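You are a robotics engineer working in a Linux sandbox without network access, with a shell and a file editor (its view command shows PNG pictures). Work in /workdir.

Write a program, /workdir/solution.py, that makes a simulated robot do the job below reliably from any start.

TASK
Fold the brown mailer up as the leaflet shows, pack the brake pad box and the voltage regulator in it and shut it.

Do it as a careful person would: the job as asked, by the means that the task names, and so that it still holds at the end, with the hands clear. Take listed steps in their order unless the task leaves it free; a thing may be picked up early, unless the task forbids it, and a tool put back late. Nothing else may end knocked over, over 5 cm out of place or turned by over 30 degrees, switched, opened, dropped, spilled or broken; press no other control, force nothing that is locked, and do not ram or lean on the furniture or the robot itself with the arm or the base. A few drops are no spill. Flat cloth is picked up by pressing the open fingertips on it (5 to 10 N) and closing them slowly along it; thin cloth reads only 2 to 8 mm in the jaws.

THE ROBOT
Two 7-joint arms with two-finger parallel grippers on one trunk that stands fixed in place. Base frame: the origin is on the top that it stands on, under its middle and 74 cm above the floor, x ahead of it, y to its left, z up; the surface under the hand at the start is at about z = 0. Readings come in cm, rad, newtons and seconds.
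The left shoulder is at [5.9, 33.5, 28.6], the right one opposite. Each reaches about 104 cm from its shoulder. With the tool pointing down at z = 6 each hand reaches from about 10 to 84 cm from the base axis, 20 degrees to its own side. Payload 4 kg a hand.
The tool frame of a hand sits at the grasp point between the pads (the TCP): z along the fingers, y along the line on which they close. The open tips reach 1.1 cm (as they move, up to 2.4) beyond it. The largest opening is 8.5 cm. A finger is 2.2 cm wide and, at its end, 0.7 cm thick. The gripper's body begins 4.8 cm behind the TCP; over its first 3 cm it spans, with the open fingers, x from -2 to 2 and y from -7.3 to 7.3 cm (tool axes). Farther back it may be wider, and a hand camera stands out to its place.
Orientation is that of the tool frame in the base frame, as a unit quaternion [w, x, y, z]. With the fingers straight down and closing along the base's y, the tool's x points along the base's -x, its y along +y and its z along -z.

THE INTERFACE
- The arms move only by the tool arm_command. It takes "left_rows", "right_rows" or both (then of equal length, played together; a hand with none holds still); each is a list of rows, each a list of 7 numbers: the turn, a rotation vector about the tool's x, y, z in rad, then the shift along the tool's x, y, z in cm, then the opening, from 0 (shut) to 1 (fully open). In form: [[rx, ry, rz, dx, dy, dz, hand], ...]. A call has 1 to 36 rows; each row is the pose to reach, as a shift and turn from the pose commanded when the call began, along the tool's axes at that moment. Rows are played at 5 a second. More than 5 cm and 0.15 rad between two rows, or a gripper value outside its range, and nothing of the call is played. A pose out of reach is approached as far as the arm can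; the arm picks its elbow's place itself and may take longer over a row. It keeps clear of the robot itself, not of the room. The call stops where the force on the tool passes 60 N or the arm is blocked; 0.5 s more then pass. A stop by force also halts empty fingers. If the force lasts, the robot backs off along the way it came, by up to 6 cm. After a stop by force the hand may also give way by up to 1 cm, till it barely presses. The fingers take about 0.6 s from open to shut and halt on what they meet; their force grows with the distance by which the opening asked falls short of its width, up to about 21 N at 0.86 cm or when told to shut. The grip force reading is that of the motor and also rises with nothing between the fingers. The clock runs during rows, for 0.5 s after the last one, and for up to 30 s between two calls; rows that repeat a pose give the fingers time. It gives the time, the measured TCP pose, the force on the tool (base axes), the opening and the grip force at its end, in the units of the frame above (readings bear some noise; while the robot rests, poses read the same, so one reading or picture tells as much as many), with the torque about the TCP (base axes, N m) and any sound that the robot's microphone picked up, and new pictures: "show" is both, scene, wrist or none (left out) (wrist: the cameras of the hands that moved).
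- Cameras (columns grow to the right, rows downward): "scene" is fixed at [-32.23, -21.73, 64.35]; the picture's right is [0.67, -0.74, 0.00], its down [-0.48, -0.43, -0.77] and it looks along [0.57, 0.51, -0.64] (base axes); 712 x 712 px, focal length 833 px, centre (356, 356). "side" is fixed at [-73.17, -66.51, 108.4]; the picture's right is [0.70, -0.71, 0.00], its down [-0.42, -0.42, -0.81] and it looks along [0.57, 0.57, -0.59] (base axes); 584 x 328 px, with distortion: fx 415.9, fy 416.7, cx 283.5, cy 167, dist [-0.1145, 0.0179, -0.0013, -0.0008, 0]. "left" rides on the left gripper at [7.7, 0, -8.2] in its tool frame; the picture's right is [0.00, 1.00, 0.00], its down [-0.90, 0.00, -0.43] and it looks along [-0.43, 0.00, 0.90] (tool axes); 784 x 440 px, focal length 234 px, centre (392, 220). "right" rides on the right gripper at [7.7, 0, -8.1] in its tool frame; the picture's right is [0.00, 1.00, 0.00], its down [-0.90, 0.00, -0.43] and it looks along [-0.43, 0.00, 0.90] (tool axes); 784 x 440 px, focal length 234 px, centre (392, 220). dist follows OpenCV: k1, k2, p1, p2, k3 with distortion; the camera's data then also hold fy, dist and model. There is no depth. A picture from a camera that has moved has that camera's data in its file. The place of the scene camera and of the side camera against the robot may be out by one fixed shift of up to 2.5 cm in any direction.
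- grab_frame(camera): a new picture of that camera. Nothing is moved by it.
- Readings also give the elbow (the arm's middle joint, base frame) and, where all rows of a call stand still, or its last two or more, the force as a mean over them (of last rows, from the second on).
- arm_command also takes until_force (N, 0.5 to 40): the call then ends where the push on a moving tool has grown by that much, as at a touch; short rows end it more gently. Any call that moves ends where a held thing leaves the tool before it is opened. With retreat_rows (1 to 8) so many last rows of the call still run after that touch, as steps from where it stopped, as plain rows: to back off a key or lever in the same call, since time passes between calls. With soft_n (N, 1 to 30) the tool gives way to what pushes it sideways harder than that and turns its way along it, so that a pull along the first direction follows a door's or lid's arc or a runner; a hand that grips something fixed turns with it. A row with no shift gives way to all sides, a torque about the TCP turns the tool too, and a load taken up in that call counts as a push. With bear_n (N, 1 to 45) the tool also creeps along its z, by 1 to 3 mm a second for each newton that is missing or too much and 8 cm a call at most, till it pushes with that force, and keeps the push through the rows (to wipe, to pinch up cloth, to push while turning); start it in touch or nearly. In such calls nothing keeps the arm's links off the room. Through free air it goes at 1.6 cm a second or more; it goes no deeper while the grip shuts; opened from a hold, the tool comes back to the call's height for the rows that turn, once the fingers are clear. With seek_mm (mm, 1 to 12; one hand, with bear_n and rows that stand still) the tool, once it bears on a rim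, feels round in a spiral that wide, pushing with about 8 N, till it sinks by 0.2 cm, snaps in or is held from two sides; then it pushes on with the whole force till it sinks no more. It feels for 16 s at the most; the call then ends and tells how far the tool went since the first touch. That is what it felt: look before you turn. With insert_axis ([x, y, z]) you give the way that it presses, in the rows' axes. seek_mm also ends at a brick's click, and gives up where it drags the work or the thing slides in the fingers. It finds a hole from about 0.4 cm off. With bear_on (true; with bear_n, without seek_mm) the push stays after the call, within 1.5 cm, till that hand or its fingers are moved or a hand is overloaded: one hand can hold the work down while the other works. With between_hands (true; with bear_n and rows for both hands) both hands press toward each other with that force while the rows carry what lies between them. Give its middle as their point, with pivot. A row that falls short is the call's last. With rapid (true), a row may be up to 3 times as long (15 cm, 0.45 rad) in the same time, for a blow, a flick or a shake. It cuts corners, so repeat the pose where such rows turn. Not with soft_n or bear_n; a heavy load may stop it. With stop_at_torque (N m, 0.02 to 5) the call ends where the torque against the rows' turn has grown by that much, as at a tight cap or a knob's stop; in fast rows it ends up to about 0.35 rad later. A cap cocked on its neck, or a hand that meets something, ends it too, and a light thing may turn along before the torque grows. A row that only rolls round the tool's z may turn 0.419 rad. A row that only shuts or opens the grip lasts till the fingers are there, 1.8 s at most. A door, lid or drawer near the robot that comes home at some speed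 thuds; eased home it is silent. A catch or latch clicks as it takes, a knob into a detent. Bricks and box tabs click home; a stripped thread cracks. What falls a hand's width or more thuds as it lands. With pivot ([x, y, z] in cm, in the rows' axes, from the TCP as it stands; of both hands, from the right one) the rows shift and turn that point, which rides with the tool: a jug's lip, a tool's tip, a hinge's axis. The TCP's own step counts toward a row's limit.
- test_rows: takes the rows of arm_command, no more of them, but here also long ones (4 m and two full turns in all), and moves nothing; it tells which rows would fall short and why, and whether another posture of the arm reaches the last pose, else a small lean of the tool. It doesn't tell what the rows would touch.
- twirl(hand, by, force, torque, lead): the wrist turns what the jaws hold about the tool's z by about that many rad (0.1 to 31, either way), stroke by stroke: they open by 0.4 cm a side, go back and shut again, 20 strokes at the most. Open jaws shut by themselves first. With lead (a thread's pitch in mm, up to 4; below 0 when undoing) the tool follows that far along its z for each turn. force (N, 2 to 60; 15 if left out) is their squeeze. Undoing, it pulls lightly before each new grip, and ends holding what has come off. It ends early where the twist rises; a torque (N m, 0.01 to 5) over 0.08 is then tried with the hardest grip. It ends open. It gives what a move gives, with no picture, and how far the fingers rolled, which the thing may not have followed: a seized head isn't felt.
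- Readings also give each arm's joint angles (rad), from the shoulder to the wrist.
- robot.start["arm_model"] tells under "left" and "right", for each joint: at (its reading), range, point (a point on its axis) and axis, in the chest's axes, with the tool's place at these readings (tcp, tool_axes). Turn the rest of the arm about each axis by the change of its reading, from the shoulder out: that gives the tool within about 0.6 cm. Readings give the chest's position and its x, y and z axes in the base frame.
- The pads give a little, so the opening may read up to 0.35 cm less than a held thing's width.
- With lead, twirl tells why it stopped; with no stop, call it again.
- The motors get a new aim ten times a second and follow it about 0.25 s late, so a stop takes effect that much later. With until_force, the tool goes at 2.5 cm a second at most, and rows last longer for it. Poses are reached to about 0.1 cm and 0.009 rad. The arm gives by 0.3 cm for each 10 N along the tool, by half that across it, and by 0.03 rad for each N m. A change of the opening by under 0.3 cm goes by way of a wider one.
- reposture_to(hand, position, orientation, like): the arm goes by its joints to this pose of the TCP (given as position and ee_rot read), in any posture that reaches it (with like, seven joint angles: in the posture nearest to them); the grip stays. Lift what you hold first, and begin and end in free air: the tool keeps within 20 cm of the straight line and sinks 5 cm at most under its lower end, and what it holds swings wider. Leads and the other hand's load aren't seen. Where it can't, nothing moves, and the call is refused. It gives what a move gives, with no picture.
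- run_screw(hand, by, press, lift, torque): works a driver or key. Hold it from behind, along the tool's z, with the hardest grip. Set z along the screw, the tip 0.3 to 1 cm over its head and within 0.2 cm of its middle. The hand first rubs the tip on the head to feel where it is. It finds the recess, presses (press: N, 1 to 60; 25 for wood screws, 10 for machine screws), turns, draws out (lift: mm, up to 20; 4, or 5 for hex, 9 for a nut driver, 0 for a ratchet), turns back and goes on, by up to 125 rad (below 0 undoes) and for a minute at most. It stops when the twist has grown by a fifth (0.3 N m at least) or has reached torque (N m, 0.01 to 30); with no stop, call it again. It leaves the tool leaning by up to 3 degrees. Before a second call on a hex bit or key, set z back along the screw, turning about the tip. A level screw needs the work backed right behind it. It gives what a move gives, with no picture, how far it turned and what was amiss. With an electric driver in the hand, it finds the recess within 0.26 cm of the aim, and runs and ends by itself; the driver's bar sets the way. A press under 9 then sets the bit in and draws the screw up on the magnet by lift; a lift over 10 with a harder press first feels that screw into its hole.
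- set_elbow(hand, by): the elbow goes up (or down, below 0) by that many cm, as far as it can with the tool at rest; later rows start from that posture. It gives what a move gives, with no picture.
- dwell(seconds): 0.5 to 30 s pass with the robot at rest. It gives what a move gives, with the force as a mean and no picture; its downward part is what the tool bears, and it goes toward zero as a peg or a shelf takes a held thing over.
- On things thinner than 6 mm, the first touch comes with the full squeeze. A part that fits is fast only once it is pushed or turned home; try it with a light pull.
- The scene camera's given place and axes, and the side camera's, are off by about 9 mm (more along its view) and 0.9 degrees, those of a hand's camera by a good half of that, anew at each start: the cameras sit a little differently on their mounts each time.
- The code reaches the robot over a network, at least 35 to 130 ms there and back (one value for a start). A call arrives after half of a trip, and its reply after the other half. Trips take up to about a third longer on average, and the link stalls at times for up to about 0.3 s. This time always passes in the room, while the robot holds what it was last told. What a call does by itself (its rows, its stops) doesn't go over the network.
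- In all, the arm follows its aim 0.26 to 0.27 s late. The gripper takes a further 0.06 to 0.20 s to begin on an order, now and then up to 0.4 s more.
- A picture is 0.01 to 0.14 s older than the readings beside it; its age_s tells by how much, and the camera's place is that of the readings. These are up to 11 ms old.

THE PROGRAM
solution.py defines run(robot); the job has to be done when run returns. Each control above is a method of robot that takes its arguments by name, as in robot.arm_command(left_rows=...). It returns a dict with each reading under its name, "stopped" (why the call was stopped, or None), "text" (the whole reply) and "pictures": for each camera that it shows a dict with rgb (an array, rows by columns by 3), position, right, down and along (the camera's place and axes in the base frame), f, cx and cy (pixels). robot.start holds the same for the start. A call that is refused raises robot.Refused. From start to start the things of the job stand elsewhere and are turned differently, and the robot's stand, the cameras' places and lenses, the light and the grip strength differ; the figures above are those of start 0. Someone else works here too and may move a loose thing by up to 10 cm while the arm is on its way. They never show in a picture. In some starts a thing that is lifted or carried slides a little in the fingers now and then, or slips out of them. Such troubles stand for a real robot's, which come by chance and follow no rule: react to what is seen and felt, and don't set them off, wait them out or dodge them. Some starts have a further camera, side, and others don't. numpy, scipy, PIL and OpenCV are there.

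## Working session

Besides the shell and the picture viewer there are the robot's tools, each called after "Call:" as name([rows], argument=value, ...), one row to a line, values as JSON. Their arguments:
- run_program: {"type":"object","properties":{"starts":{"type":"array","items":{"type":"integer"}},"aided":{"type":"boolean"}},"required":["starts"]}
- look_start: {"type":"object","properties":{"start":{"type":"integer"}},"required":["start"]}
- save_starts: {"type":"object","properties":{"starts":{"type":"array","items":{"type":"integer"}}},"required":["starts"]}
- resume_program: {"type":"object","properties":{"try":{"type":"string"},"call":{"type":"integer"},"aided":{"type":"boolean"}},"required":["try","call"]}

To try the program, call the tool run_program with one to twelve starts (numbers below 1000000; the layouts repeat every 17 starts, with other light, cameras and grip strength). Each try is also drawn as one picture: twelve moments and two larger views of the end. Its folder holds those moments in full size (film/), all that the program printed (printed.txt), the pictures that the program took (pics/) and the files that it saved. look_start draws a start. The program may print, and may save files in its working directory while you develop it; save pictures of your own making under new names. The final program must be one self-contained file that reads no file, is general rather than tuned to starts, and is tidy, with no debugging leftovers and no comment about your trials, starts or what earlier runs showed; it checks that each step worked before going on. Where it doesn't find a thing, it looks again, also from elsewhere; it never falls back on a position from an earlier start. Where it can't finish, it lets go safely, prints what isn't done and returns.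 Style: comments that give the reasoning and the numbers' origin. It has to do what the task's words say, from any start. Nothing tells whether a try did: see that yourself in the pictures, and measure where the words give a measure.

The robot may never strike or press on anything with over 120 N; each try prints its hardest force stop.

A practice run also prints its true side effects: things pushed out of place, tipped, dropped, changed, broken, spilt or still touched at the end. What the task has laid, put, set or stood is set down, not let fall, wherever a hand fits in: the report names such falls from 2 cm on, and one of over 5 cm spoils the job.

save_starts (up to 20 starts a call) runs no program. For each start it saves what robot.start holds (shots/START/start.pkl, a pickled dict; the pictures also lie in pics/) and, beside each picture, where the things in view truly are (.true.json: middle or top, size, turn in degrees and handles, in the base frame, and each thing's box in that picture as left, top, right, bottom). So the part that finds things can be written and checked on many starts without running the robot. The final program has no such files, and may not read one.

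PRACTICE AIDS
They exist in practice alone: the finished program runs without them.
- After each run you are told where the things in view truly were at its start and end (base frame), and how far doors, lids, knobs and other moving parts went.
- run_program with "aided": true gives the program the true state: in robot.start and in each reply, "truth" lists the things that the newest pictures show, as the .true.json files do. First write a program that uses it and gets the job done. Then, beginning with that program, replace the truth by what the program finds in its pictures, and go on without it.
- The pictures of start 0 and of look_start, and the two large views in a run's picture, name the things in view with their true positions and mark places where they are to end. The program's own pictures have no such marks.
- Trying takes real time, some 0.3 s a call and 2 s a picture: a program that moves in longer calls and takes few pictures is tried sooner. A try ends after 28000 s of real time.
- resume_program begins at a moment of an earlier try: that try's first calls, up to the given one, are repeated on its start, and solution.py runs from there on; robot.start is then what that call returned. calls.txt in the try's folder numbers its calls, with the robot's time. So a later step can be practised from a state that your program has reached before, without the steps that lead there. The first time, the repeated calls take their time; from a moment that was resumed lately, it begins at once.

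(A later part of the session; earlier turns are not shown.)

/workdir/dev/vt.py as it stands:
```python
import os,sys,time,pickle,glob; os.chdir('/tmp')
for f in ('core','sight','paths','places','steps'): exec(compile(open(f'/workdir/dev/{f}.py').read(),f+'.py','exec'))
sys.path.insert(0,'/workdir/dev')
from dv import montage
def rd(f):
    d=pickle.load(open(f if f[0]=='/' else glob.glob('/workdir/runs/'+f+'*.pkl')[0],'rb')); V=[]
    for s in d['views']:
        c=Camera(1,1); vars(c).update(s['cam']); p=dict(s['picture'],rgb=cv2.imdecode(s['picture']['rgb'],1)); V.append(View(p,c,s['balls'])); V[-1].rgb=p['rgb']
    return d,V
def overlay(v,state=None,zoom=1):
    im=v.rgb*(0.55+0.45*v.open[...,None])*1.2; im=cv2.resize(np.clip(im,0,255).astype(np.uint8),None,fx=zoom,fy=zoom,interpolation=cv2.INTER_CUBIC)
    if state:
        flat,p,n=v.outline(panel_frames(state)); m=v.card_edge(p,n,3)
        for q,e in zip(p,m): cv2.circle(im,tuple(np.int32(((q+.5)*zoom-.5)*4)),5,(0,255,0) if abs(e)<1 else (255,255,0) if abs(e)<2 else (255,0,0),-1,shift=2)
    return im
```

```bash
cd /workdir/dev; sed -n 420,860p steps.py
```

```text
            self.look()
        raise Trouble("the mailer does not come to its place")

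    # Folding.

    def raise_flap(self, hand, flap, later):
        """Get a finger behind a flat flap. Gives the flap with its place corrected by what the finger felt."""
        def at(*args, **more):
            return self.box(felt.edge(*args, **more))

        def push():
            return bot.force(hand) @ outward

        def catch_edge(force, press):
            """Feel for the table, then for the edge, and push on that. Gives how far the aim lies past it."""
            start = self.box(flap.edge(0, 0.9))
            bot.move(hand, [start.moved(height * EZ) for height in (1.8, 1.1, 0.6)])
            bot.move(hand, start.moved(-0.5 * EZ), 0.1, until_force=3)
            require(bot.aim[hand].p[2] < start.p[2] + 0.9, f"something lies at the edge of the {flap.name}")
            felt.hinge = flap.hinge + (bot.aim[hand].p - start.p) * EZ
            # Pressed lightly on the table, the tip cannot ride up over the edge.
            bot.move(hand, [at(-press, 0.8), at(-press, -1.2)], 0.15, until_force=5)
            past = (at(0, 0).p - bot.aim[hand].p) @ outward + 0.03 * force
            for _ in range(5):
                bot.move(hand, [at(-press, -past)] * 5, 0.2)
                if push() > force - 1.2:
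                    break
                past += GIVE * (force - push())
            error = (bot.pose(hand).p - at(0, 0).p) @ outward
            felt.hinge = felt.hinge + error * flap.out
            return past + error

        def lift_edge(past):
            """A short flap is bent till it stays ajar. A long one is held up while the finger tips under it."""
            top = [at(height, -past) for height in (1.9, 2.7, 3.4)] if short else [at(1.1, -past, roll=20)]
            bot.move(hand, [at(0.3, -past), at(1.1, -past), *top], 0.4 if short else 0.25, 0.07)
            if push() < 3:
                return False
            if short:
                bot.move(hand, [at(1.5, 0.9), at(0.3, 0.9)], 0.4)
            else:
                bot.move(hand, [at(1.5, -past, 70, roll=20, yaw=0), at(1.7, -past, 50, roll=20, yaw=0)], 0.25, 0.07)
            return True

        bot, felt, short = self.bot, replace(flap), flap.length <= WALL
        self.approach(hand, [flap.hover(), flap.edge(0, 0.9), *later])
        outward = self.box.R @ flap.out
        if flap.length * sin(self.state[flap.name]) > 2:
            bot.move(hand, at(0.4, 0.9), 1.5)
        else:
            variants = ((0, 0.1), (0, 0.15), (2, 0.05), (-1, 0.2), (3, 0), (1, 0.1))
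            require(any(lift_edge(catch_edge(flap.push + more, press)) for more, press in variants),
                    f"the edge of the {flap.name} slips off the finger")
        if short:
            bot.move(hand, at(0.05, 0.9, yaw=0))
            rise = [at(height, -0.5, depth=1, yaw=0) for height in (2, 3, 3.8)]
            bot.move(hand, [at(0.05, -0.5, yaw=0)] * 3 + rise, 0.3)
        else:
            bot.move(hand, at(2.2, -0.2, 50, depth=0.7, roll=20, yaw=0), 0.25, 0.07)
        return replace(felt, hinge=vec(*felt.hinge[:2], MID))

    def catch_tuck(self, near, later):
        """Bend up the tuck flap of the flat blank, pinch it, and take the blank by it to the place `near`."""
        bot, hold = self.bot, lifting_hold(20, self.dodge)
        self.hold("right", self.lay_out(), 25, later["right"])
        flap = self.raise_flap("left", TUCK_FLAP, [self.box.local(pose) for pose in later["left"]])
        grip = tuck_from_above(flap, 0, 0, 70)
        # The outer finger pushes the flap upright and slides down its back, and then the inner one closes.
        bot.move("left", self.box([flap.touch(*a) for a in (
            (42, 4.9, 78), (48, 4.9, 70), (56, 4.8, 64), (72, 4.5, 64), (80, 2.75, 64))]), 0.6)
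        closing = [flap.touch(80, 2.75, 64, gap=3), flap.touch(74, 2.75, 68, gap=1)] + [grip] * 4
        bot.move("left", self.box(closing), 0.35)
        require(bot.pose("left").gap > 0.4 * CARD, "the tuck flap did not come up")
        bot.lift("right", 2)
        bot.move("right", [bot.aim["right"].lifted(4), near(hold).moved(2 * EZ)])
        bot.move("left", [self.box.towards(near, t)(grip) for t in np.linspace(0, 1, 12)], 1.0, 0.06, holding=True)
        self.expect(near, {"tuck": 70})
        self.look()
        self.holds = {"right": hold}
        self.bear("right", self.box(hold), 25)

    def catch_tuck_again(self, near, later):
        """The same after the flap has slipped out of the fingers and has sprung half back."""
        def grip():
            back, lid, tuck = np.cumsum([self.state[name] for name in HALF_BENT])
            slope = np.clip(tuck, 70, 95)
            pinched = tuck_from_above(TUCK_FLAP, back, lid, slope)
            return pinched.moved(3 * (way(tuck) - way(slope)), 5.4), pinched

        if self.box.distance(near) > 3:
            self.drag_to(near, lifting_hold(20, self.dodge))
        self.hold("right", lifting_hold(20, self.dodge), 25, later["right"])
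        self.approach("left", [grip()[0].back(6), *grip(), *map(self.box.local, later["left"])], HALF_BENT)
        around, pinched = self.box(grip())
        self.bot.move("left", [around.back(5), around], 0.8)
        self.pinch("left", pinched)

    def back_wall(self):
        """The left hand raises lid and back wall as one plate; the right one holds the floor, then creases the wall."""
        def plate(back, slope, lid=None, pull=0.0):
            return tuck_from_above(TUCK_FLAP, back, lid or back, slope, pull + slid)

        bot, near, far, slid = self.bot, self.places["lifting"], self.places["doubling"], 0
        hold, press = (partial(pose, dodge=self.dodge) for pose in (lifting_hold, presser))
        # The left hand leans away from the right one, as far as its own shoulder lets it.
        lean = 104 - 10 * self.dodge
        rest = self.state["back wall"] * (self.state["back wall"] > 5)
        if rest > 75:
            self.expect(self.box, BACK_STANDING)
            return
        later = {"left": near([plate(rest, 70), plate(70, 72)]) + far([plate(110, 94), plate(172, lean, 110)]),
                 "right": [near(hold(20)), far(hold(33))]}
        (self.catch_tuck_again if rest or self.state["tuck"] > 20 else self.catch_tuck)(near, later)
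        # A light pull keeps the plate straight, so that the crease at the floor yields and not the lid's.
        angles = np.maximum(rest, (0, 0, 0, 3, 6, *range(10, 75, 5)))
        bot.move("left", self.box([plate(a, max(66, a), pull=np.interp(a, (30, 60), (0.5, 0.1))) for a in angles]
                                  + [plate(74, 100)]), 1, holding=True)

        # With the lid up the blank is short enough to go out from the robot. The right hand hovers over its floor.
        bot.lift("right", 0.9)
        bot.move("right", self.box(hold(20)).moved(0.15 * EZ))
        places = [(t, self.box.towards(far, t)) for t in np.linspace(0, 1, 20)]
        bot.move_both({"left": [place(plate(74 + 4 * t, 100 + 5 * t).moved(2.5 * t * EX)) for t, place in places],
                       "right": [place(hold(20 + 13 * t)).moved(0.2 * EZ) for t, place in places]}, holding=True)
        self.expect(far, {"back wall": 70, "lid": 6, "tuck": 30})
        self.bear("right", far(hold(33)), 20)
        self.look({"back wall": (45, 85)})
        box = self.box
        # The crease's spring leaves the blank 1.6 cm behind. Any more tells that the flap has slid in the fingers.
        slid = 0.65 * np.clip(-far.local(box.o)[0] - 1.6, 0, 2)
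        bot.move("left", box([plate(a, min(slope, lean)) for a, slope in ((80, 102), (90, 100), (100, 97), (112, 95))]),
                 1, holding=True)
        # A pull tells that the crease hangs in the air, and the floor would swing away as soon as it is let go.
        while bot.force("left")[2] < -2.5 and slid > -1.5:
            slid -= 0.2
            bot.move("left", [box(plate(112, min(95, lean)))] * 4)

        # Past upright the lid itself holds the floor down. The right hand goes round it to behind the wall.
        bot.lift("right", 2)
        self.holds = {}
        here = box.local(bot.aim["right"])
        bot.move("right", box([here.moved(-20 * EY, OPEN), Pose(here.p + vec(4, -24, 8), hold(0).R, 0)]))
        beside, above = box([press(128).moved(vec(1, -22, 5)), press(128).moved(vec(1, 0, 3))])
        bot.travel("right", [beside, *box([press(128), press(175)])])
        bot.move("left", box([plate(122, min(99, lean)), plate(132, lean)]), 1, holding=True)
        bot.move("right", [above, box(press(122))], 2)
        for pushed, back, lid in ((132, 131, 131), (148, 142, 127), (164, 152, 119), (180, 160, 112), (184, 162, 111)):
            bot.move_both({"left": [box(plate(back, lean, lid))], "right": [box(press(pushed))]}, 0.3)
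        bot.move_both({"left": box([plate(back, lean, lid) for back, lid in ((150, 117), (140, 120), (132, 116))]),
                       "right": box([press(angle) for angle in (158, 140, 120)])})
        bot.move("right", [above, beside], 2)
        bot.move("left", box([plate(120, min(96, lean), 103), plate(100, 82, 83), plate(83, 74, 68)]), 1)
        self.let_go("left", 3.5)
        bot.park("right")
        self.expect(box, BACK_STANDING)
        self.look({"back wall": (30, 100), "lid": (-25, 45)})
        require(self.state["back wall"] > 68, "the back wall does not stand")

    def front_wall(self):
        bot, goal = self.bot, self.places["front"]
        if self.state["front wall"] > 70:
            self.expect(self.box, FRONT_STANDING)
            return
        if self.box.distance(goal) > 2.5:
            self.drag_to(goal, FLOOR_HOLD["right"][0])
        self.hold("left", *FLOOR_HOLD["left"])
        flap = self.raise_flap("right", FRONT_FLAP, front_sweep(FRONT_FLAP))
        path = self.box(front_sweep(flap))
        bot.move("right", path[:8] + path[7:8] * 3, 0.7)
        require(bot.force("right") @ self.box.R @ flap.out > 1, "the front wall has slipped off the finger")
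        bot.move("right", path[8:] + path[-1:] * 4, 0.35)
        bot.move("right", path[:2:-1], 1.5)
        bot.shift("right", self.box.R @ vec(0, flap.detour, 6))
        self.expect(self.box, FRONT_STANDING)
        self.look({"front wall": (0, 110)})
        bot.park("right")
        require(self.state["front wall"] > 70, "the front wall does not stand")

    def double_over(self, hand, name, sweep, squeeze, leave):
        bot = self.bot
        bot.move(hand, self.box(sweep), 0.8)
        bot.move(hand, self.box(squeeze), 0.35)
        layers = bot.pose(hand).gap / CARD
        bot.move(hand, self.box(leave), 0.4)
        require(1.5 < layers < 4.5, f"the {name} did not fold")
        self.state[name] = 90

    def ear(self, hand, end):
        name = f"{hand} {end} ear"
        self.slide_to(self.places[hand + " ears"])
        self.hold(OTHER[hand], *FLOOR_HOLD[OTHER[hand]])
        low, steep = (ear_paths(SIDE[hand], 1 if end == "back" else -1, min(self.state[name], -10), steep)
                      for steep in (False, True))
        cramped = name == "right front ear" and self.bot.arm[hand].reach(self.box(sum(low, [])))[0] < 0.5
        paths = steep if cramped else low
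        self.approach(hand, [paths[0][0].moved(4 * EZ)] + sum(paths, []))
        self.double_over(hand, name, *paths)
        self.bot.park(hand)

    def nudge_home(self, hand, start):
        """Push the inner wall against the ears. Gives by how much the wall was felt off its expected place.

        The creases' spring drops the tab into its slot only if it comes to rest over it. The slot has 1 mm of play,
        so the inner finger goes on by half of that at a time, and backs off in between."""
        bot, outward = self.bot, self.box.R @ (SIDE[hand] * EY)
        for y in np.arange(0.1, 1.6, 0.05):
            bot.move(hand, [start.moved((y - back) * outward, 1.8) for back in 2 * [0.45] + 4 * [0]])
            # Spring and friction take up to 6 N once the wall hangs nearly straight.
            if y > 0.8 and bot.force(hand) @ outward < -8:
                break
        # At home the wall's inner face lies about one card inward of the start.
        error = (bot.pose(hand).p - start.p) @ outward - bot.pose(hand).gap / 2 + CARD
        bot.move(hand, start.moved(error * outward, 1.8), 0.04)
        return error * outward

    def side_wall(self, hand):
        """Stand the side flap up, wrap it over the ears, and press its tab into the floor's slot."""
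        bot, side = self.bot, SIDE[hand]
        self.slide_to(self.places[hand + " wall"])
        self.hold(OTHER[hand], *(FLOOR_HOLD["right"] if hand == "left" else INNER_HOLD))
        clicks = self.clicks_before.setdefault(hand, bot.clicks)
        creases = [f"{hand} {part}" for part in SIDE_CREASES]
        if self.state[creases[1]] + self.state[creases[2]] > 50:
            roll = [astride(side, *a) for a in ROLL_AGAIN]
            self.approach(hand, [roll[0].moved(5 * EZ)] + roll)
        else:
            roll = [astride(side, *a) for a in ROLL[1:2] * 2 + ROLL[1:]]
            flap = self.raise_flap(hand, SIDE_FLAPS[hand], rising_path(SIDE_FLAPS[hand]) + roll)
            bot.move(hand, self.box(rising_path(flap)), 0.8, 0.1)
        bot.move(hand, self.box(roll), 0.4)
        squeeze, top = (self.box(astride(side, (8.3, z), (9, z), shut=True)) for z in (1.2, WALL + CARD))
        bot.move(hand, [squeeze.moved(gap=gap) for gap in np.linspace(2.2, 1.8, 5)], 0.3)
        error = self.nudge_home(hand, squeeze)
        squeeze, top = squeeze.moved(error), top.moved(error)
        for gaps in (np.linspace(1.8, 0.45, 24), np.linspace(0.45, 0, 18)):
            bot.move(hand, [squeeze.moved(gap=gap) for gap in gaps], 0.3)
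            # Outer wall, ear and inner wall make three layers.
            layers = bot.pose(hand).gap / CARD
            if layers < 4:
                break
        loose = squeeze.moved(gap=min(OPEN, layers * CARD + 0.9))
        bot.move(hand, [loose, loose, loose, loose.moved(7 * EZ)], 1)
        require(layers > 2, f"the {hand} side wall did not roll over")
        self.state.update(zip(creases, SIDE_SPRUNG))
        require(layers < 4, f"the {hand} side wall has jammed")
        bot.move(hand, [top.moved(1.6 * EZ)] * 3, 0.5)
        bot.move(hand, top.moved(-0.7 * EZ), 0.15, until_force=8)
        bot.move(hand, [bot.aim[hand]] * 8, bear_n=20)
        bot.lift(hand, 2)
        bot.park(hand)
        require(bot.clicks > clicks, f"the {hand} side wall's tab did not click home")
        self.state.update({**dict.fromkeys(creases, 90), "front wall": 85, "back wall": 84})

    def take_tuck(self, hand, later, flip=0):
        """Pinch the tuck flap from the side, as it stands, and hold the lid nearly upright."""
        def grip():
            back, lid, tuck = (self.state[name] for name in ranges)
            return tuck_from_side(SIDE[hand], back + lid, tuck, back, 5.5, flip)

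        ranges = {"back wall": (80, 95), **{name: self.state[name] + vec(-20, 20) for name in ("lid", "tuck")}}
        upright = tuck_from_side(SIDE[hand], flip=flip)
        self.approach(hand, [grip().back(8), grip(), upright, *later], ranges)
        self.bot.move(hand, self.box(grip().back(6)))
        self.pinch(hand, self.box(grip()))
        path = []
        for angles in np.linspace([self.state[name] for name in ranges], (88, -8, 0), 8):
            self.state.update(zip(ranges, angles))
            path.append(self.box(grip()).moved(gap=0))
        self.bot.move(hand, path, 1)

    def reopen(self):
        """A bent tuck flap hangs too near the right shoulder. So the left hand raises it, with its camera turned
        away from its own arm's foot, and sets the mailer straight by it."""
        self.take_tuck("left", [], 180)
        goal = Place(self.box.x, self.places["shutting"].y, self.places["shutting"].yaw)
        self.bot.move("left", goal(self.box.local(self.bot.aim["left"])), 0.5, 0.03)
        self.expect(goal)

    def wings(self, hands):
        """In turn each hand doubles its wing over and takes the lid from the other. The right wing comes last."""
        bot = self.bot
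        for hand in hands:
            self.approach(hand, lid_work(SIDE[hand]))
            self.double_over(hand, f"{hand} wing", *wing_paths(SIDE[hand]))
            grip = tuck_from_side(SIDE[hand], gap=3)
            bot.move(hand, self.box([grip.back(6.5), grip]), 1.5)
            self.pinch(hand, self.box(grip))
            loose = bot.aim[OTHER[hand]].moved(gap=3)
            bot.move(OTHER[hand], [loose, loose, loose, loose.back(8)], 1.5)
        self.double_over("right", "right wing", *wing_paths(-1))
        bot.park("right")

    def close_lid(self):
        """The left hand bends the tuck flap square and hands the lid over to the right one, which drives it home."""
        bot, self.lid_bent = self.bot, True
        bot.move("left", self.box([tuck_from_side(1, 80 + 42 * t, 90 * t, 90) for t in np.linspace(0, 1, 12)]), 1)
        self.state.update({"back wall": 90, "lid": 32, "tuck": 90})
        self.approach("right", [FORK_WIDE.back(5), FORK_WIDE] + CLOSING)
        require(bot.pose("left").gap > 0.4 * CARD, "the tuck flap has slipped out of the fingers")
        box = self.box
        bot.move("right", box(FORK_WIDE), 0.7)
        bot.move("right", [box(fork(122, 5.5, 38, 7.1))] * 3, 1)
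        loose = bot.aim["left"].moved(0.3 * box.R @ way(122), 0.8)
        bot.move("left", [loose] * 4, 1)
        bot.move("left", loose.back(8), 1)
        bot.move("left", box(PROP[:2]), 1.5)
        bot.move("left", box(PROP[2]), 0.3)
        # Each pose is repeated, as the fingers lag behind the arm.
        bot.move("right", [box(pose) for pose in CLOSING for _ in range(5)], 1)
        bot.move("right", [box(CLOSING[-1])] * 8, bear_n=10)
        bot.lift("right", 8)
        bot.move("left", box(PROP[1::-1]), 1.5)
        for hand in HANDS:
            bot.park(hand)
        self.state.update({"lid": 90, "front wall": 87})
        self.look({"lid": (20, 95)}, self.overview())

    def feel_lid(self):
        """Pictures don't tell the last few degrees, so a fingertip feels how far the lid stands up, and presses it."""
        bot = self.bot
        self.approach("right", [LID_TOP.moved(6 * EZ), LID_TOP])
        bot.move("right", self.box(LID_TOP.moved(-EZ)), 0.2, until_force=2)
        height = bot.pose("right").p[2] - LID_TOP.p[2]
        bot.move("right", [bot.aim["right"]] * 8, bear_n=10)
        bot.lift("right", 4)
        bot.park("right")
        return height

    def shut(self):
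        if self.state["lid"] < SHUT:
            if self.lid_bent:
                self.reopen()
                self.wings(["right", "left"])
            else:
                self.slide_to(self.places["shutting"])
                self.take_tuck("right", lid_work(-1))
                self.wings(["left"])
            self.close_lid()
        require(self.state["lid"] >= SHUT, "the lid has sprung open")
        require(self.feel_lid() < 0.6, "the lid does not lie flat")

    # The order of work.

    def steps(self):
        """(what it is, how it is done, the creases that are in doubt if it fails), in the leaflet's order."""
        steps = [("look at the table", self.survey, None)]
        steps += [(f"set the {item.name} aside", partial(self.set_aside, item), {}) for item in self.items]
        steps += [("fold up the back wall", self.back_wall, HALF_BENT),
                  ("fold up the front wall", self.front_wall, {"front wall": (0, 100)})]
        steps += [(f"fold in the {hand} {end} ear", partial(self.ear, hand, end), {f"{hand} {end} ear": (-50, 100)})
                  for hand in ("right", "left") for end in ("front", "back")]
        steps += [(f"roll over the {hand} side wall", partial(self.side_wall, hand),
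                   {f"{hand} {part}": (0, 100) for part in SIDE_CREASES}) for hand in HANDS]
        steps += [(f"pack the {item.name}", partial(self.pack, item), {}) for item in self.items]
        return steps + [("shut the lid", self.shut, {"lid": (-35, 95), "tuck": (-30, 95)})]

    def withdraw(self):
        """Let go safely: a held item is put back, and each hand backs out along its fingers, the holding one last."""
        bot = self.bot
        for hand in sorted(HANDS, key=lambda hand: hand in self.holds):
            with suppress(Trouble, bot.io.Refused):
                gap = bot.pose(hand).gap
                if hand in self.loads and gap > 1:
                    self.set_down(hand, self.loads[hand])
            with suppress(Trouble, bot.io.Refused):
                if bot.aim[hand].p[2] < CRUISE - 0.5:
                    self.let_go(hand, min(OPEN, gap + 1.5) if gap > 0.4 * CARD else 0, 7)
            with suppress(Trouble, bot.io.Refused):
                bot.park(hand)
        self.holds, self.loads = {}, {}

    def attempt(self, name, step, doubts):
        """Do a step. If it fails, let go, see how things stand, and do it again from there."""
        for again in range(TRIES):
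            try:
                if again and doubts is not None:
                    views = self.overview()
                    # The angles come out better the second time, when the mailer's place is known.
                    for _ in range(2):
                        self.look(doubts, views)
                    if doubts and step != self.shut:
                        self.clear_way(views[:2])
                step()
                return True
            except (Trouble, self.bot.io.Refused) as trouble:
                print(f"Trying to {name}: {trouble}")
                self.withdraw()
        return False


def run(robot):
    job = Job(robot)
    steps = job.steps()
    while steps and job.attempt(*steps[0]):
        steps.pop(0)
    print("Not done: " + "; ".join(step[0] for step in steps) if steps else "The mailer is folded, packed and shut.")
```

```bash
cd /workdir/dev; cat places.py; grep -n "def tuck_from_side" -A22 paths.py; grep -n "def lid_work" -A12 paths.py
```

```text
# ---------------------------------------------------------------------------------------------------------------
# Choosing where on the table to work.

Choice = namedtuple("Choice", "cost place index")


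@dataclass
class Stage:
    """A part of the job that is done at one place: the outlines that lie on the table, and the hands' widest poses."""
    outlines: list
    left: list = ()
    right: list = ()
    drawback: float = 0  # against another way of doing it, in cm of detour


def lying(*raised):
    """The outlines of the panels but for those with one of these words in their names."""
    return [panel.corners for name, panel in PANELS.items() if not any(word in name for word in raised)]


def oblong(start, end, half_width):
    return np.array([(start, -half_width, 0), (end, -half_width, 0), (end, half_width, 0), (start, half_width, 0)])


CATCHING = [Stage(lying(), [TUCK_FLAP.edge(0, 3)], [hold, hold.lifted()], 4 * k) for k, hold in enumerate(LID_HOLDS)]
ITEM = oblong(-4.3, 4.3, 2.4)
BACK_UP = lying("tuck", "lid", "wing", "back")
# The strip in which the fingers work on the side flaps, with their own width beyond each end.
FLAP_STRIP = oblong(0.5, 4.5, HALF_Y + SIDE_FLAP + 2 * FINGER)
BOX = [oblong(-HALF_X - CARD, HALF_X + CARD, HALF_Y + CARD)]
FRONT = Stage(BACK_UP, [FLOOR_HOLD["left"][0]],
              [FRONT_FLAP.edge(0, 1, yaw=0), FRONT_FLAP.hover().lifted(), wall_grip(-5.5).lifted()])
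SHUTTING = Stage(BOX, lid_work(1)[::4],
                 [tuck_from_side(-1, 62, gap=5.5).back(8), tuck_from_side(-1).back(8),
                  *lid_work(-1)[::4], FORK_WIDE.lifted(), *CLOSING[5::9]])


def lifting_stage(dodge):
    return Stage(lying("tuck"), [tuck_from_above(TUCK_FLAP, *a) for a in ((0, 0, 70), (74, 74, 100))],
                 [lifting_hold(20, dodge)])


def doubling_stage(dodge):
    """While no hand holds its floor, the blank creeps up to 3.5 cm toward the robot."""
    return Stage(BACK_UP + [outline - 3.5 * EX for outline in BACK_UP],
                 [tuck_from_above(TUCK_FLAP, *a, 104 - 10 * dodge) for a in ((132, 132), (162, 111))],
                 [lifting_hold(33, dodge), presser(128, dodge), presser(184, dodge)], 16 * dodge)


def side_stage(hand, poses):
    work = {hand: poses, OTHER[hand]: [FLOOR_HOLD[OTHER[hand]][0]]}
    return Stage(lying("tuck", "lid", "wing", "back", "front"), work["left"] + [INNER_HOLD[0]],
                 work["right"] + [wall_grip(-5.5).lifted()])


def ear_stage(hand, steep=False):
    back, front = ear_paths(SIDE[hand], 1, -29), ear_paths(SIDE[hand], -1, -29, steep)
    return side_stage(hand, back[0][:3] + front[0][:3] + front[2][-1:])


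def rolling_stage(hand):
    flap = SIDE_FLAPS[hand]
    return side_stage(hand, [flap.edge(0, 1), flap.edge(2, 0, 50, roll=20, yaw=0), *rising_path(flap)[::3],
                             *(astride(SIDE[hand], *a) for a in ROLL[3::4])])


def packing_stage(hand, side, width):
    pose = packing_pose(side, width)
    return Stage(BOX, **{hand: [pose, pose.moved(14 * EZ)]}, drawback=25 * (hand == "left"))


def waiting_stage(hands):
    """An item lies there with room for the open fingers on both sides."""
    return Stage([oblong(-5, 5, 3.3)], **{hand: [item_grip(OPEN), item_grip(OPEN).lifted(14)] for hand in hands})


def shortfall(margin, needed, wanted):
    """What a lack of margin costs, in cm of detour."""
    return 20 * np.maximum(0, needed - margin) + 4 * np.maximum(0, wanted - margin)


class Site:
    """The surroundings: a map of what lies on the table, and the room that the hands have above it."""
    CELL, VOXEL = 0.25, 2.0
    CORNER = vec(-16, -60, 0)

    def __init__(self, views, stands, own, arms):
        """`own` has the outlines of the job's own things, which don't count as clutter."""
        self.arms = arms
        xs, ys = (self.CORNER[0], 74), (self.CORNER[1], 100)
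        self.taken = clutter(views, grid(xs, ys, self.CELL, CARD))
        self.taken = self.taken * (1 - self.paint(own, 1.5))
        # The floor is grey too, so the table is trusted no farther to the left than things are seen to lie on it.
        self.beyond = oblong(*xs, 20) + (np.vstack(own)[:, 1].max() + 21) * EY
        points = np.stack([grid(xs, ys, self.VOXEL, z) for z in np.arange(0, 60, self.VOXEL)], 2)
        # The robot stops its hands about 2 cm short of its own body.
        self.room = np.min([np.linalg.norm(points - ball[:3], axis=-1) - ball[3] - 2 for ball in TRUNK], 0)
        for stand in stands:
            # A stand-up card is 42 cm wide, 19 deep and 27 high, and leans back by 28 degrees.
            x, y, z = np.moveaxis(stand.local(points), -1, 0)
            self.room = np.minimum(self.room, np.max([z * sin(28) - (x - 1) * cos(28), abs(y) - 22, z - 27], 0))
            self.taken = np.maximum(self.taken, self.paint([stand(oblong(0, 20, 21))], 0.5))

    def paint(self, outlines, border=0, about=None):
        """The outlines, widened by `border`, as a map of the table or of so many cells `about` the origin."""
        image = np.zeros((2 * about + 1,) * 2 if about else self.taken.shape, np.float32)
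        for outline in outlines:
            cells = outline / self.CELL + (about or -self.CORNER / self.CELL)
            cells = [np.int32(np.round(cells[:, 1::-1]))]
            cv2.fillPoly(image, cells, 1)
            cv2.polylines(image, cells, True, 1, int(2 * border / self.CELL))
        return image

    def clearance(self, poses, shifts=np.zeros((1, 3))):
        """The least room, for each of the shifts, between a hand at these poses and what stands around."""
        balls = np.vstack([hand_balls(pose) for pose in poses])
        cells = (balls[:, :3] + shifts[:, None] - self.CORNER) / self.VOXEL
        return (ndimage.map_coordinates(self.room, cells.T, order=1, mode="nearest").T - balls[:, 3]).min(1)

    def carry_way(self, start, end, wings):
        """The poses that take an item from `start` to `end`. The way swerves toward the robot round a stand, or
        upward over the points `wings` of the open lid."""
        def room(poses):
            balls = np.vstack([hand_balls(pose) for pose in poses])
            # The item reaches 3 cm beyond the fingers, and the lid's place is known to 1 cm.
            return vec(self.clearance(poses, 3 * EX[None])[0], (cdist(wings, balls[:, :3]) - balls[:, 3]).min() - 1)

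        line, enough = between(start, [end]), np.minimum(2, room([start, end])) - 0.5
        ways = [[end]] + [[line[len(line) // 2].moved(by), end] for by in (-4 * EX, -8 * EX, -12 * EX, 6 * EZ)]
        return first_good(ways, lambda poses: (room(between(start, poses, 2)) - enough).min(), 0)[1]

    def item_spot(self, wish, hands, beside, track=(), span=12, swing=0):
        """The best place for an item. Clutter would be under the fingers; a flap on its track would only nudge it."""
        taken = 3 * (self.taken + self.paint([*beside, self.beyond], 1)) + 0.3 * self.paint(track)
        return self.best_place(wish, [waiting_stage(hands)], taken + 0.2 * self.paint(track, 2), span, swing)

    def best_place(self, wish, stages, taken=None, span=30, swing=70):
        """The place nearest to `wish`, within `span` cm sideways and `swing` degrees, where one of the stages lies
        on bare table, within reach and with room for the hands. Gives it with its cost and that stage's index."""
        moves = grid((max(-span, round(5 - wish.x)), 52 - wish.x), (-span, span + 1), 1, 0).reshape(-1, 3)
        spots, taken = wish.o + moves, self.taken if taken is None else taken
        best = Choice(np.inf, wish, 0)
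        for (index, stage), angle in product(enumerate(stages), sorted(range(-swing, swing + 1, 5), key=abs)):
            turned = Place(0, 0, wish.yaw + angle)
            shape = sum(self.paint(turned(stage.outlines), border, 120) for border in (0, 0.75))
            covered = sample(mean_under(taken, shape), (spots - self.CORNER)[:, 1::-1] / self.CELL) * self.CELL ** 2
            # In cm of detour, moving at all counts 16, a degree 0.4, and a square cm of clutter 5, or twice that
            # if it lies under the outline itself.
            cost = np.linalg.norm(moves, axis=1) + 16 * (moves.any(1) | (angle != 0)) + 0.4 * abs(angle)
            cost += 5 * covered + stage.drawback
            for hand in HANDS:
                cost += 2 * shortfall(self.arms[hand].reach(turned(getattr(stage, hand)), spots), 0.7, 1.5)
            hopeful = cost < min(best.cost, cost.min() + 60)
            if hopeful.any():
                room = self.clearance(turned([*stage.left, *stage.right]), spots[hopeful])
                cost = cost[hopeful] + shortfall(room, 0, 1.5)
                if cost.min() < best.cost:
                    best = Choice(cost.min(), Place(*spots[hopeful][cost.argmin(), :2], turned.yaw), index)
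        return best
175:def tuck_from_side(side, lid=80, tuck=0, back=88, gap=0, flip=0):
176-    """Pinching the tuck flap by its side edge; `tuck` is its angle to the lid."""
177-    along = way(lid + tuck)
178-    R = np.column_stack([along, np.cross(-side * EY, along), -side * EY]) @ turn(EZ, flip)
179-    return tip_at(lid_point(lid, LID, back) + 4.0 * along + side * 4.4 * EY, R, 0).moved(gap=gap)
180-
181-
182-def wing_paths(side, lid=80):
183-    """Sweep, squeeze and leave a wing of the lid, like an ear."""
184-    out, up = side * EY, way(lid)
185-    R = np.column_stack([up, np.cross(-out, up), -out])
186-
187-    def jaws(a, b, y):
188-        return tip_at(lid_point(lid, 5.8) + (a + b) / 2 * way(lid + 90) + (WING_Y + y) * out, R, a - b)
189-
190-    sweep = [jaws(a, a, y) for a, y in ((-1.8, 8), (-1.8, 4.2), (0.6, 4.1), (2, 3.5), (3, 2.2))]
191-    squeeze = [jaws(*a) for a in SQUEEZE + 4 * [(0.3, 0.3, -3.5)]]
192-    leave = [jaws(*a) for a in 4 * [(1.1, -0.3, -3.5)] + [(4.5, -0.4, -3.0), (5.6, -0.4, -0.5), (5.6, -0.4, 3)]]
193-    return sweep, squeeze, leave
194-
195-
196-def lid_work(side):
197-    """The poses in which a hand folds its wing and holds the tuck flap. The left one also bends the flap."""
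196:def lid_work(side):
197-    """The poses in which a hand folds its wing and holds the tuck flap. The left one also bends the flap."""
198-    angles = [(80, 0), (100, 45), (120, 92)] if side > 0 else [(80, 0)]
199-    return sum(wing_paths(side), []) + [tuck_from_side(side, *a) for a in angles]
200-
201-
202-def fork(lid, a, angle, gap, clear=0.0):
203-    """The rear fingertip on the lid, `a` from the tuck's crease; the front one `angle` below the lid's plane."""
204-    rear = lid_point(lid, LID - a, 91) + (MID + clear) * way(lid - 90)
205-    return tip_at(rear + gap / 2 * way(lid + angle), turn(EY, 180 - lid - angle) @ down(-EY), gap)
206-
207-
208-# One hand shuts the lid: its rear finger drives the lid while its front finger keeps the tuck flap bent. Once
```

```bash
cd /workdir/dev; for d in ../runs/06[345]_start*; do s=$(awk '/^STEP.*shut the lid/{p=1} p' $d/log.txt | grep -m1 "close_lid" | cut -c1-170); echo "$(basename $d) $s"; done; grep -h SURVEY ../runs/065_start99/log.txt | cut -c1-700
```

```text
063_start104   518 close_lid:1820 L [28 34.3 12.8] F[-2 1 3] w0.27   |  B=91 L=31 T=90
063_start71   448 close_lid:1820 L [21 25.8 12.8] F[-1 -0 4] w0.27   | box 24.6 19.1 1 L=30 T=91
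063_start72   463 close_lid:1820 L [20.8 26 12.8] F[-2 1 4] w0.30   | box 24.4 19.0 -0 B=91 L=31 T=90
063_start73   395 close_lid:1820 L [20.8 26.1 12.8] F[-2 1 4] w0.29   | box 24.4 19.2 0 B=91 L=31 T=90
063_start74   416 close_lid:1820 L [21.2 26 12.8] F[-2 0 2] w0.32   | box 24.9 18.9 0 B=91 L=31 T=89
063_start75   411 close_lid:1820 L [20.8 26.2 12.8] w0.30   | box 24.5 19.2 0 B=91 L=32 T=89
063_start76   398 close_lid:1820 L [21 25.9 12.8] w0.31   | box 24.6 19.2 0 B=91 L=31 T=89
063_start77   411 close_lid:1820 L [21.1 25.7 12.8] F[-1 2 3] w0.31   | box 24.7 18.9 0 B=91 L=30 T=90
063_start80 
063_start87 
063_start93   479 close_lid:1820 L [21 25.8 12.8] w0.31   | box 24.8 18.7 -0 B=91 L=32 T=88
063_start97 
064_start68   454 close_lid:1834 L [20.6 25.8 12.8] w0.31   |  L=31 T=89
064_start71   470 close_lid:1834 L [21 25.7 12.8] w0.34   | box 24.6 18.9 1 B=91 L=30 T=91
064_start81   416 close_lid:1834 L [21.1 25.4 12.8] F[-1 2 3] w0.33   | box 24.8 18.4 0 B=91 L=31 T=89
064_start82   423 close_lid:1834 L [21 26 12.8] F[-1 0 4] w0.27   | box 24.5 19.1 0 B=91 L=30 T=92
064_start83 
064_start84   469 close_lid:1834 L [21 26 12.8] F[-1 0 2] w0.33   | box 24.6 19.1 0 B=91 L=31 T=90
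064_start86   435 close_lid:1834 L [20.8 25.7 12.8] F[-2 -0 2] w0.32   |  L=32 T=90
064_start87 
064_start88   477 close_lid:1834 L [21.1 26 12.8] w0.31   | box 24.9 19.2 0 L=31 T=89
064_start94   484 close_lid:1834 L [21 26.1 12.8] F[-1 1 4] w0.31   | box 24.5 19.1 -1 L=31 T=90
064_start95   477 close_lid:1834 L [21.2 25.8 12.7] F[-1 -1 3] w0.32   | box 24.9 18.9 0 B=90 L=34 T=88
064_start96   457 close_lid:1834 L [20.9 25.9 12.9] F[-2 1 2] w0.30   | box 24.4 19.0 1 B=90 L=31 T=91
065_start100   454 close_lid:1854 L [20.7 26 12.8] F[-1 -1 2] w0.32   | box 24.4 19.1 0 B=91 L=32 T=89
065_start101   448 close_lid:1854 L [21 25.9 12.9] F[-2 0 3] w0.32   | box 24.5 18.9 0 B=91 L=28 T=92
065_start103   464 close_lid:1854 L [21.2 25.8 12.8] F[-1 2 3] w0.35   | box 24.7 18.8 0 B=90 L=31 T=90
065_start106   490 close_lid:1854 L [21 25.7 12.8] F[-1 1 3] w0.32   | box 24.6 18.9 0 L=30 T=91
065_start107   443 close_lid:1854 L [21 25.8 12.8] w0.33   | box 24.9 19.4 1 B=91 L=30 T=89 brake [25.  22.8  1.2] 2.0
065_start108   477 close_lid:1854 L [20.7 25.7 12.8] F[-1 1 3] w0.35   | box 24.4 18.8 0 B=91 L=32 T=88
065_start109   488 close_lid:1854 L [21 25.9 12.8] F[-1 1 2] w0.33   | box 24.7 18.8 0 B=91 L=30 T=90
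065_start114   456 close_lid:1854 L [20.9 26.3 12.8] F[-2 0 4] w0.33   | box 24.3 19.0 -1 B=90 L=31 T=90
065_start121 
065_start83   524 close_lid:1854 L [20.8 26 12.8] w0.33   | box 24.5 19.1 0 B=91 L=31 T=89
065_start87   594 close_lid:1854 L [28.1 34.4 12.9] F[-2 1 3] w0.26   | box 30.2 26.8 -10 B=91 L=29 T=92
065_start99   456 close_lid:1854 L [21.1 25.6 15.2] err[0.66 0.01 2.4 ] rot0.45 w0.37  left hand out of reach, approached as far as the arm can: row 20 (row 20: the arm would meet th
  SURVEY 0.95 (5.4 15.5 -8) [-0.11, -0.19, 0.16] stands (40.0 18.8 4) (32.8 -53.2 0) places (11.0 17.5 0) (28.3 17.5 0) (24.5 19.0 0) 0 (30.0 0.1 194)>(34.3 -21.5 0)r (21.4 40.6 328)>(34.3 -11.5 0)r
```

```bash
cd /workdir/dev; grep -h SURVEY ../runs/065_start121/log.txt | cut -c1-700; awk '/^STEP.*pack the brake/{p=1} p' ../runs/065_start121/log.txt | cut -c1-300 | head -110; cat t6.py
```

```text
  SURVEY 0.99 (16.3 53.7 5) [0.08, -0.08, 0.18] stands (43.4 43.7 -1) (32.8 -22.2 0) places (20.0 39.5 60) (32.3 34.5 5) (35.3 31.5 5) (32.3 33.5 -5) (33.3 33.5 -10) (31.5 26.0 -10) (31.5 36.0 -10) (32.5 13.0 -10) 1 (30.2 31.2 279)>(32.3 3.5 0)r (29.6 72.9 155)>(50.3 9.5 0)r
STEP 434 pack the brake pad box 1131.7 2375
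  435 lift:338 L [34.1 38.5 3.5] err[-0.06 -0.07 -1.29] w0.02   | box 33.4 33.4 -10
  436 park:365 L [34.2 65.4 31.8] err[0.17 0.37 -0.18] w0.02   | 
  437 park:365 R [33 6.8 32.1] w4.55   | 
  439 travel:406 R [27.3 28.8 10.9] w4.55   | box 33.4 33.4 -11
  442 LOOK q[0.87] 33.5 33.5 -10  ERR 0.12 0.07 0.24 
  443 approach:1485 R [27.6 29 10.9] w4.55   | 
  444 pinch:1519 R [27.4 29 5.9] w0.25   | box 33.5 33.4 -10
  445 slide_to:1556 R [25.5 31.5 5.9] w0.25   | box 31.5 35.9 -10
  446 let_go:1524 R [25.5 31.4 8.8] w4.00   | 
  447 park:365 R [33 7 32] w4.00   | 
  450 LOOK q[0.91] 31.7 35.9 -10  ERR 0.15 -0.03 0.11 
  451 park:365 R [33 7.1 32 ] w8.49   | 
  453 travel:406 R [32.4 3.4 11.9] w8.49   | 
  454 ITEM 32.3 3.6 180 ERR [0.1  0.12] 0.0
  455 pick:1358 R [32.4 3.4 9.8] err[0.12 -0.23 -0.03] w6.60   | 
  456 pick:1359 R [32.2 3.9 4.8] err[-0.15 0.31 0 ] w6.60   | 
  457 BELOW True 0.51 [ 0.38 -0.12] true [0.1  0.12]
  458 pick:1363 R [32.3 3.5 2.8] w6.60   | 
  459 pick:1367 R [32.3 3.6 2.8] w4.80   | 
  460 SEAT -0.50 true -0.13
  461 carry:1390 R [27.2 15.1 12.8] w4.80   |  brake [27.2 15.8 11.1] -10.0
  462 pack:1447 R [32.3 37.7 12.9] w4.80   |  brake [32.3 38.4 11.1] -10.0
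  465 LOOK q[0.91] 31.7 35.8 -10  ERR 0.18 -0.06 0.01 
  466 SEAT -0.50 true -0.13
  467 pack:1452 R [32.4 37.7 11.8] w4.80   |  brake [32.4 38.4 10. ] -10.0
  468 pack:1453 R [32.3 37.6 3.8] w4.80 touch  |  brake [32.3 38.3  2. ] -10.0
  469 pack:1458 R [31.8 34.8 12.4] w6.05   |  brake [32.4 38.5  1.2] -10.0
  470 pack:1460 R [33.7 33.9 15.1] w8.50   | 
  471 ITEM 32.7 38.7 351 ERR [-0.23 -0.22] 1.0
  472 park:365 R [32.9 6.8 32 ] w8.50   | 
STEP 472 pack the voltage regulator 1222.5 2524
  473 park:365 R [32.9 6.9 32 ] w4.52   | 
  475 travel:406 R [25.6 31.3 10.9] w4.52   | 
  478 LOOK q[0.87] 31.7 35.9 -10  ERR 0.16 -0.01 0.13 
  479 approach:1485 R [25.6 31.4 10.9] w4.52   | 
  480 pinch:1519 R [25.6 31.4 5.8] w0.27   | box 31.6 35.9 -10
  481 slide_to:1556 R [26.4 8.4 6 ] F[1 0 -2] w0.27   | box 32.4 13.0 -10 tilt 1 brake [33.3 15.6  1.4] -10.0
  482 let_go:1524 R [26.5 8.5 9 ] w4.02   | box 32.4 13.0 -10
  483 park:365 R [33.1 7 32 ] w4.02   | 
  486 LOOK q[0.92] 32.6 13.1 -10  ERR 0.16 0.08 -5.38 
  487 park:365 R [33 7 31.9] w8.46   | 
  489 travel:406 R [50.4 9.3 11.9] err[0.08 -0.16 0.09] w8.46   | 
  490 ITEM 50.5 9.1 180 ERR [ 0.75 -0.37] 0.0
  491 pick:1358 R [50.7 9 9.8] w6.19   | box 32.4 13.0 -10 tilt 1 L=-21 T=-2
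  492 pick:1359 R [50.6 9.1 7.3] err[0.06 -0.04 2.52] w6.19 touch  | box 31.6 13.0 -10 tilt 1 L=-26 T=-13 brake [32.5 15.6  1.3] -9.0
  493 BELOW True 0.73 [ 0.   -0.38] true [ 0.75 -0.37]
  494 let_go:1524 R [50.6 9 10.4] w6.88   | box 31.6 13.0 -10 L=-21 T=-8
  495 park:365 R [32.7 7 32 ] err[-0.26 0.01 0.04] w6.88   |  L=-18 T=-5
  496 park:365 R [33.1 7 32 ] w8.47   | 
  498 travel:406 R [50.7 9 11.8] w8.47   | 
  499 ITEM 50.4 9.5 180 ERR [0.62 0.  ] 0.0
  501 park:365 R [32.9 7 32.2] err[-0.06 -0.02 0.2 ] w0.00   | 
  503 travel:406 R [50.6 9.4 9.2] F[-0 1 2] w0.00   | box 31.5 13.1 -11 tilt 5 L=-24 T=-11
  504 bear:1492 R [50.4 9.5 4.5] w0.00   | box 27.7 16.2 -18 tilt 22 brake [29.4 18.5  2.9] -18.0
  505 bear:1494 R [50.5 9.5 4.2] err[0.04 -0.01 -0.31] F[-1 -2 7] w0.00   | box 27.5 16.3 -19 tilt 24 T=-9
  506 drag:1512 R [48.1 13.2 4.2] F[1 -2 8] w0.00   | box 24.7 19.0 -16 tilt 27 L=-22 T=-6 brake [26.6 21.3  3.1] -16.0 volta [47.6 13.   0.9] 180.0
  507 lift:338 R [47.7 13.1 5.6] err[-0.4 -0.02 -0.57] w0.00   | box 24.6 19.0 -16 tilt 24
  508 park:365 R [33 7.3 32.3] err[0.04 0.27 0.34] w0.00   | box 24.8 18.6 -11 tilt 8 L=-18 brake [26.1 21.3  2. ] -10.0
  509 park:365 R [33.2 7 31.8] err[0.17 -0.03 -0.23] w8.50   | 
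  511 travel:406 R [47.9 13.2 11.8] w8.50   | box 24.8 18.6 -10 tilt 8
  512 ITEM 48.1 13.0 180 ERR [ 0.63 -0.14] 0.0
  513 pick:1358 R [48.2 12.9 9.6] w6.20   | 
  514 pick:1359 R [48.1 12.9 4.8] w6.20   | 
  515 BELOW True 0.63 [-0.12 -0.  ] true [ 0.63 -0.14]
  516 pick:1363 R [48.1 13 2.8] w6.20   | 
  517 pick:1367 R [48.1 13 2.8] w4.41   | 
  518 SEAT 0.12 true -0.63
  519 carry:1390 R [27.6 -11.9 12.8] w4.41   | box 22.0 18.2 -32 tilt 8 L=-12 T=-3 brake [24.2 20.2  2. ] -32.0 volta [ 26.8 -12.5  11.1] 170.0
  520 pack:1447 R [32.5 10.8 12.7] w4.41   | box 21.7 23.5 -17 tilt 5 T=2 brake [23.2 26.1  1.7] -17.0 volta [31.8 10.3 11. ] 170.0
  523 LOOK q[0.09, 0.74] 21.9 23.5 -16  ERR 0.33 -0.03 9.01 
  524 SEAT 0.25 true -0.56
  525 pack:1452 R [21.8 21 11.8] err[0.39 -0.21 0.06] F[3 -4 1] w4.41   | box 16.8 31.4 -24 B=91 L=4 brake [18.5 33.8  1.2] -24.0 volta [21.1 20.5 10.1] 164.0
  526 pack:1453 R [21.7 21 11.7] err[0.29 -0.12 7.92] F[2 -2 -1] w4.41 touch  | box 16.8 31.3 -26 T=-5
PRINT Trying to pack the voltage regulator: the voltage regulator does not go in
  527 carry:1390 R [47.7 13.2 3.8] err[-0.45 0.19 -0.15] w4.41   | box 16.9 30.9 -30 L=-2 T=-2 brake [18.8 33.1  1.2] -29.0 volta [47.  13.1  2. ] -180.0
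  528 set_down:1395 R [48 13 2.8] err[-0.08 0.04 0.88] w4.41 touch  |  volta [47.4 13.   0.9] -180.0
  529 let_go:1524 R [48.1 12.9 5.8] w6.43   | 
  530 park:365 R [33.2 7 32.2] err[0.18 -0.04 0.17] w6.43   | 
  531 park:365 R [33.2 7 31.9] w8.50   | 
  533 travel:406 R [22.2 6.5 19.9] w8.50   | 
  534 views_from:1203 R [22.2 6.5 19.9] w8.50   | 
  536 park:365 R [33.1 7 32.1] w8.50   | 
  537 park:365 L [34.1 65 32.1] w8.50   | 
  539 travel:406 L [30 40.5 20 ] w8.50   | box 16.9 30.9 -29 F=91
  540 views_from:1203 L [30.1 40.6 20 ] w8.50   | 
  542 park:365 L [33.9 65 31.9] w8.50   | box 16.9 30.9 -30
  543 LOOK q[0.04, 0.66] 16.9 30.9 -29  ERR 0.00 0.03 0.13 L-15
  543 LOOK q[0.67, 0.66] 16.9 31.0 -30  ERR 0.00 0.06 -0.09 L-15
  544 park:365 R [33.1 7 32 ] w4.52   | 
  546 travel:406 R [16.3 25.5 26 ] err[5.38 -5.42 15.08] rot0.12 w4.52  right hand out of reach, approached as far as the arm can: row 7 (row 7: the arm would meet the other arm; short by 0.6 cm and 0.017 rad) | 
PRINT Trying to pack the voltage regulator: the right arm does not reach its pose
  547 park:365 R [33 6.8 32 ] err[-0.02 -0.21 0.01] w4.52   | 
  548 park:365 R [33 6.8 32 ] err[0.01 -0.24 -0.01] w8.50   | 
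  550 travel:406 R [22 13.9 20.2] w8.50   | 
  551 views_from:1203 R [22 13.9 20.2] w8.50   | 
  553 park:365 R [32.8 7 32 ] w8.50   | 
  555 travel:406 L [30 48 20.1] w8.50   | box 16.9 30.9 -29
  556 views_from:1203 L [30 48 20.1] w8.50   | 
  558 park:365 L [34.2 65 32.1] err[0.21 -0.03 0.08] w8.50   | box 16.9 30.9 -30
  559 LOOK q[0.72] 16.9 30.9 -30  ERR 0.01 0.05 -0.18 L-12
  559 LOOK q[0.73] 16.9 31.0 -30  ERR 0.01 0.05 -0.21 L-12
  560 park:365 R [33 6.9 32 ] w4.53   | 
  562 travel:406 R [16.2 25.4 25.7] err[5.21 -5.6 14.79] rot0.12 w4.53  right hand out of reach, approached as far as the arm can: row 7 (row 7: the arm would meet the other arm; short by 0.3 cm and 0.0 rad) | 
PRINT Trying to pack the voltage regulator: the right arm does not reach its pose
  563 park:365 R [32.8 7 32.1] err[-0.25 0.04 0.09] w4.53   | 
PRINT Not done: pack the voltage regulator; shut the lid
END 563 2953 F=91 B=91 L=-2 T=-2 lFe=90 rFe=90 lBe=90 rBe=90 lO=90 lT=92 lI=87 rO=90 rT=91 rI=88 lW=-0 rW=1 x=17 y=31 yaw=-30
exec(open('/workdir/dev/vt.py').read())
import types
F=lambda P:f'({P.x:.0f} {P.y:.0f} {P.yaw:.0f})'
def job(f):
    d,V=rd(f); s=int(f.split('start')[1].split('/')[0])
    J=Job(types.SimpleNamespace(start=pickle.load(open(f'/workdir/shots/{s%17}/start.pkl','rb'))))
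    J.state=dict.fromkeys(CREASES,0.); J.state.update({k:d['truth'][k] for k in('x','y','yaw')}); lf=find_stand(V[3:9],J.box.y)[1]; ch=find_stand(V[6:7],J.box.y-72)[1]; V=V[9:]+V[3:9]
    if 'errors' in d:
        for v,e in zip(V,d['errors']): v.camera.error=e
    else:
        cams=[V[0].camera,V[1].camera,V[-1].camera]
        for k,v in enumerate(V): v.camera=cams[0 if k==0 else 2 if k>=len(V)-2 else 1]
        fit_outline(V,J.state,{'x':.1,'y':.1,'yaw':.2},cams)
    for i in J.items: q=d['things'][i.name]; i.place=Place(*q['centre'][:2],q['yaw'])
    J.stands=[lf,ch]; J.site=J.bot.site=Site(V,J.stands,J.box(lying())+[i.place(ITEM) for i in J.items],J.bot.arm)
    pp=J.site.item_spot; J.costs=[]
    def p2(*a): o=pp(*a); J.costs.append('%.0f'%o[0]); return o
    J.site.item_spot=p2
    J.plan(); return s,J
if __name__=='__main__':
  for f in sorted(sum([glob.glob(f'/workdir/runs/{r}/survey*.pkl') for r in sys.argv[1:]],[])):
    s,J=job(f); _,c,k=J.site.best_place(J.box,CATCHING,swing=20)
    print(s,F(J.box),F(c),k,'|',*dict.fromkeys(map(F,J.places.values())),J.dodge,*[F(i.place)+J.fetching_hand(i)[0]+F(i.spot)+i.hand[0] for i in J.items],*J.costs)
```

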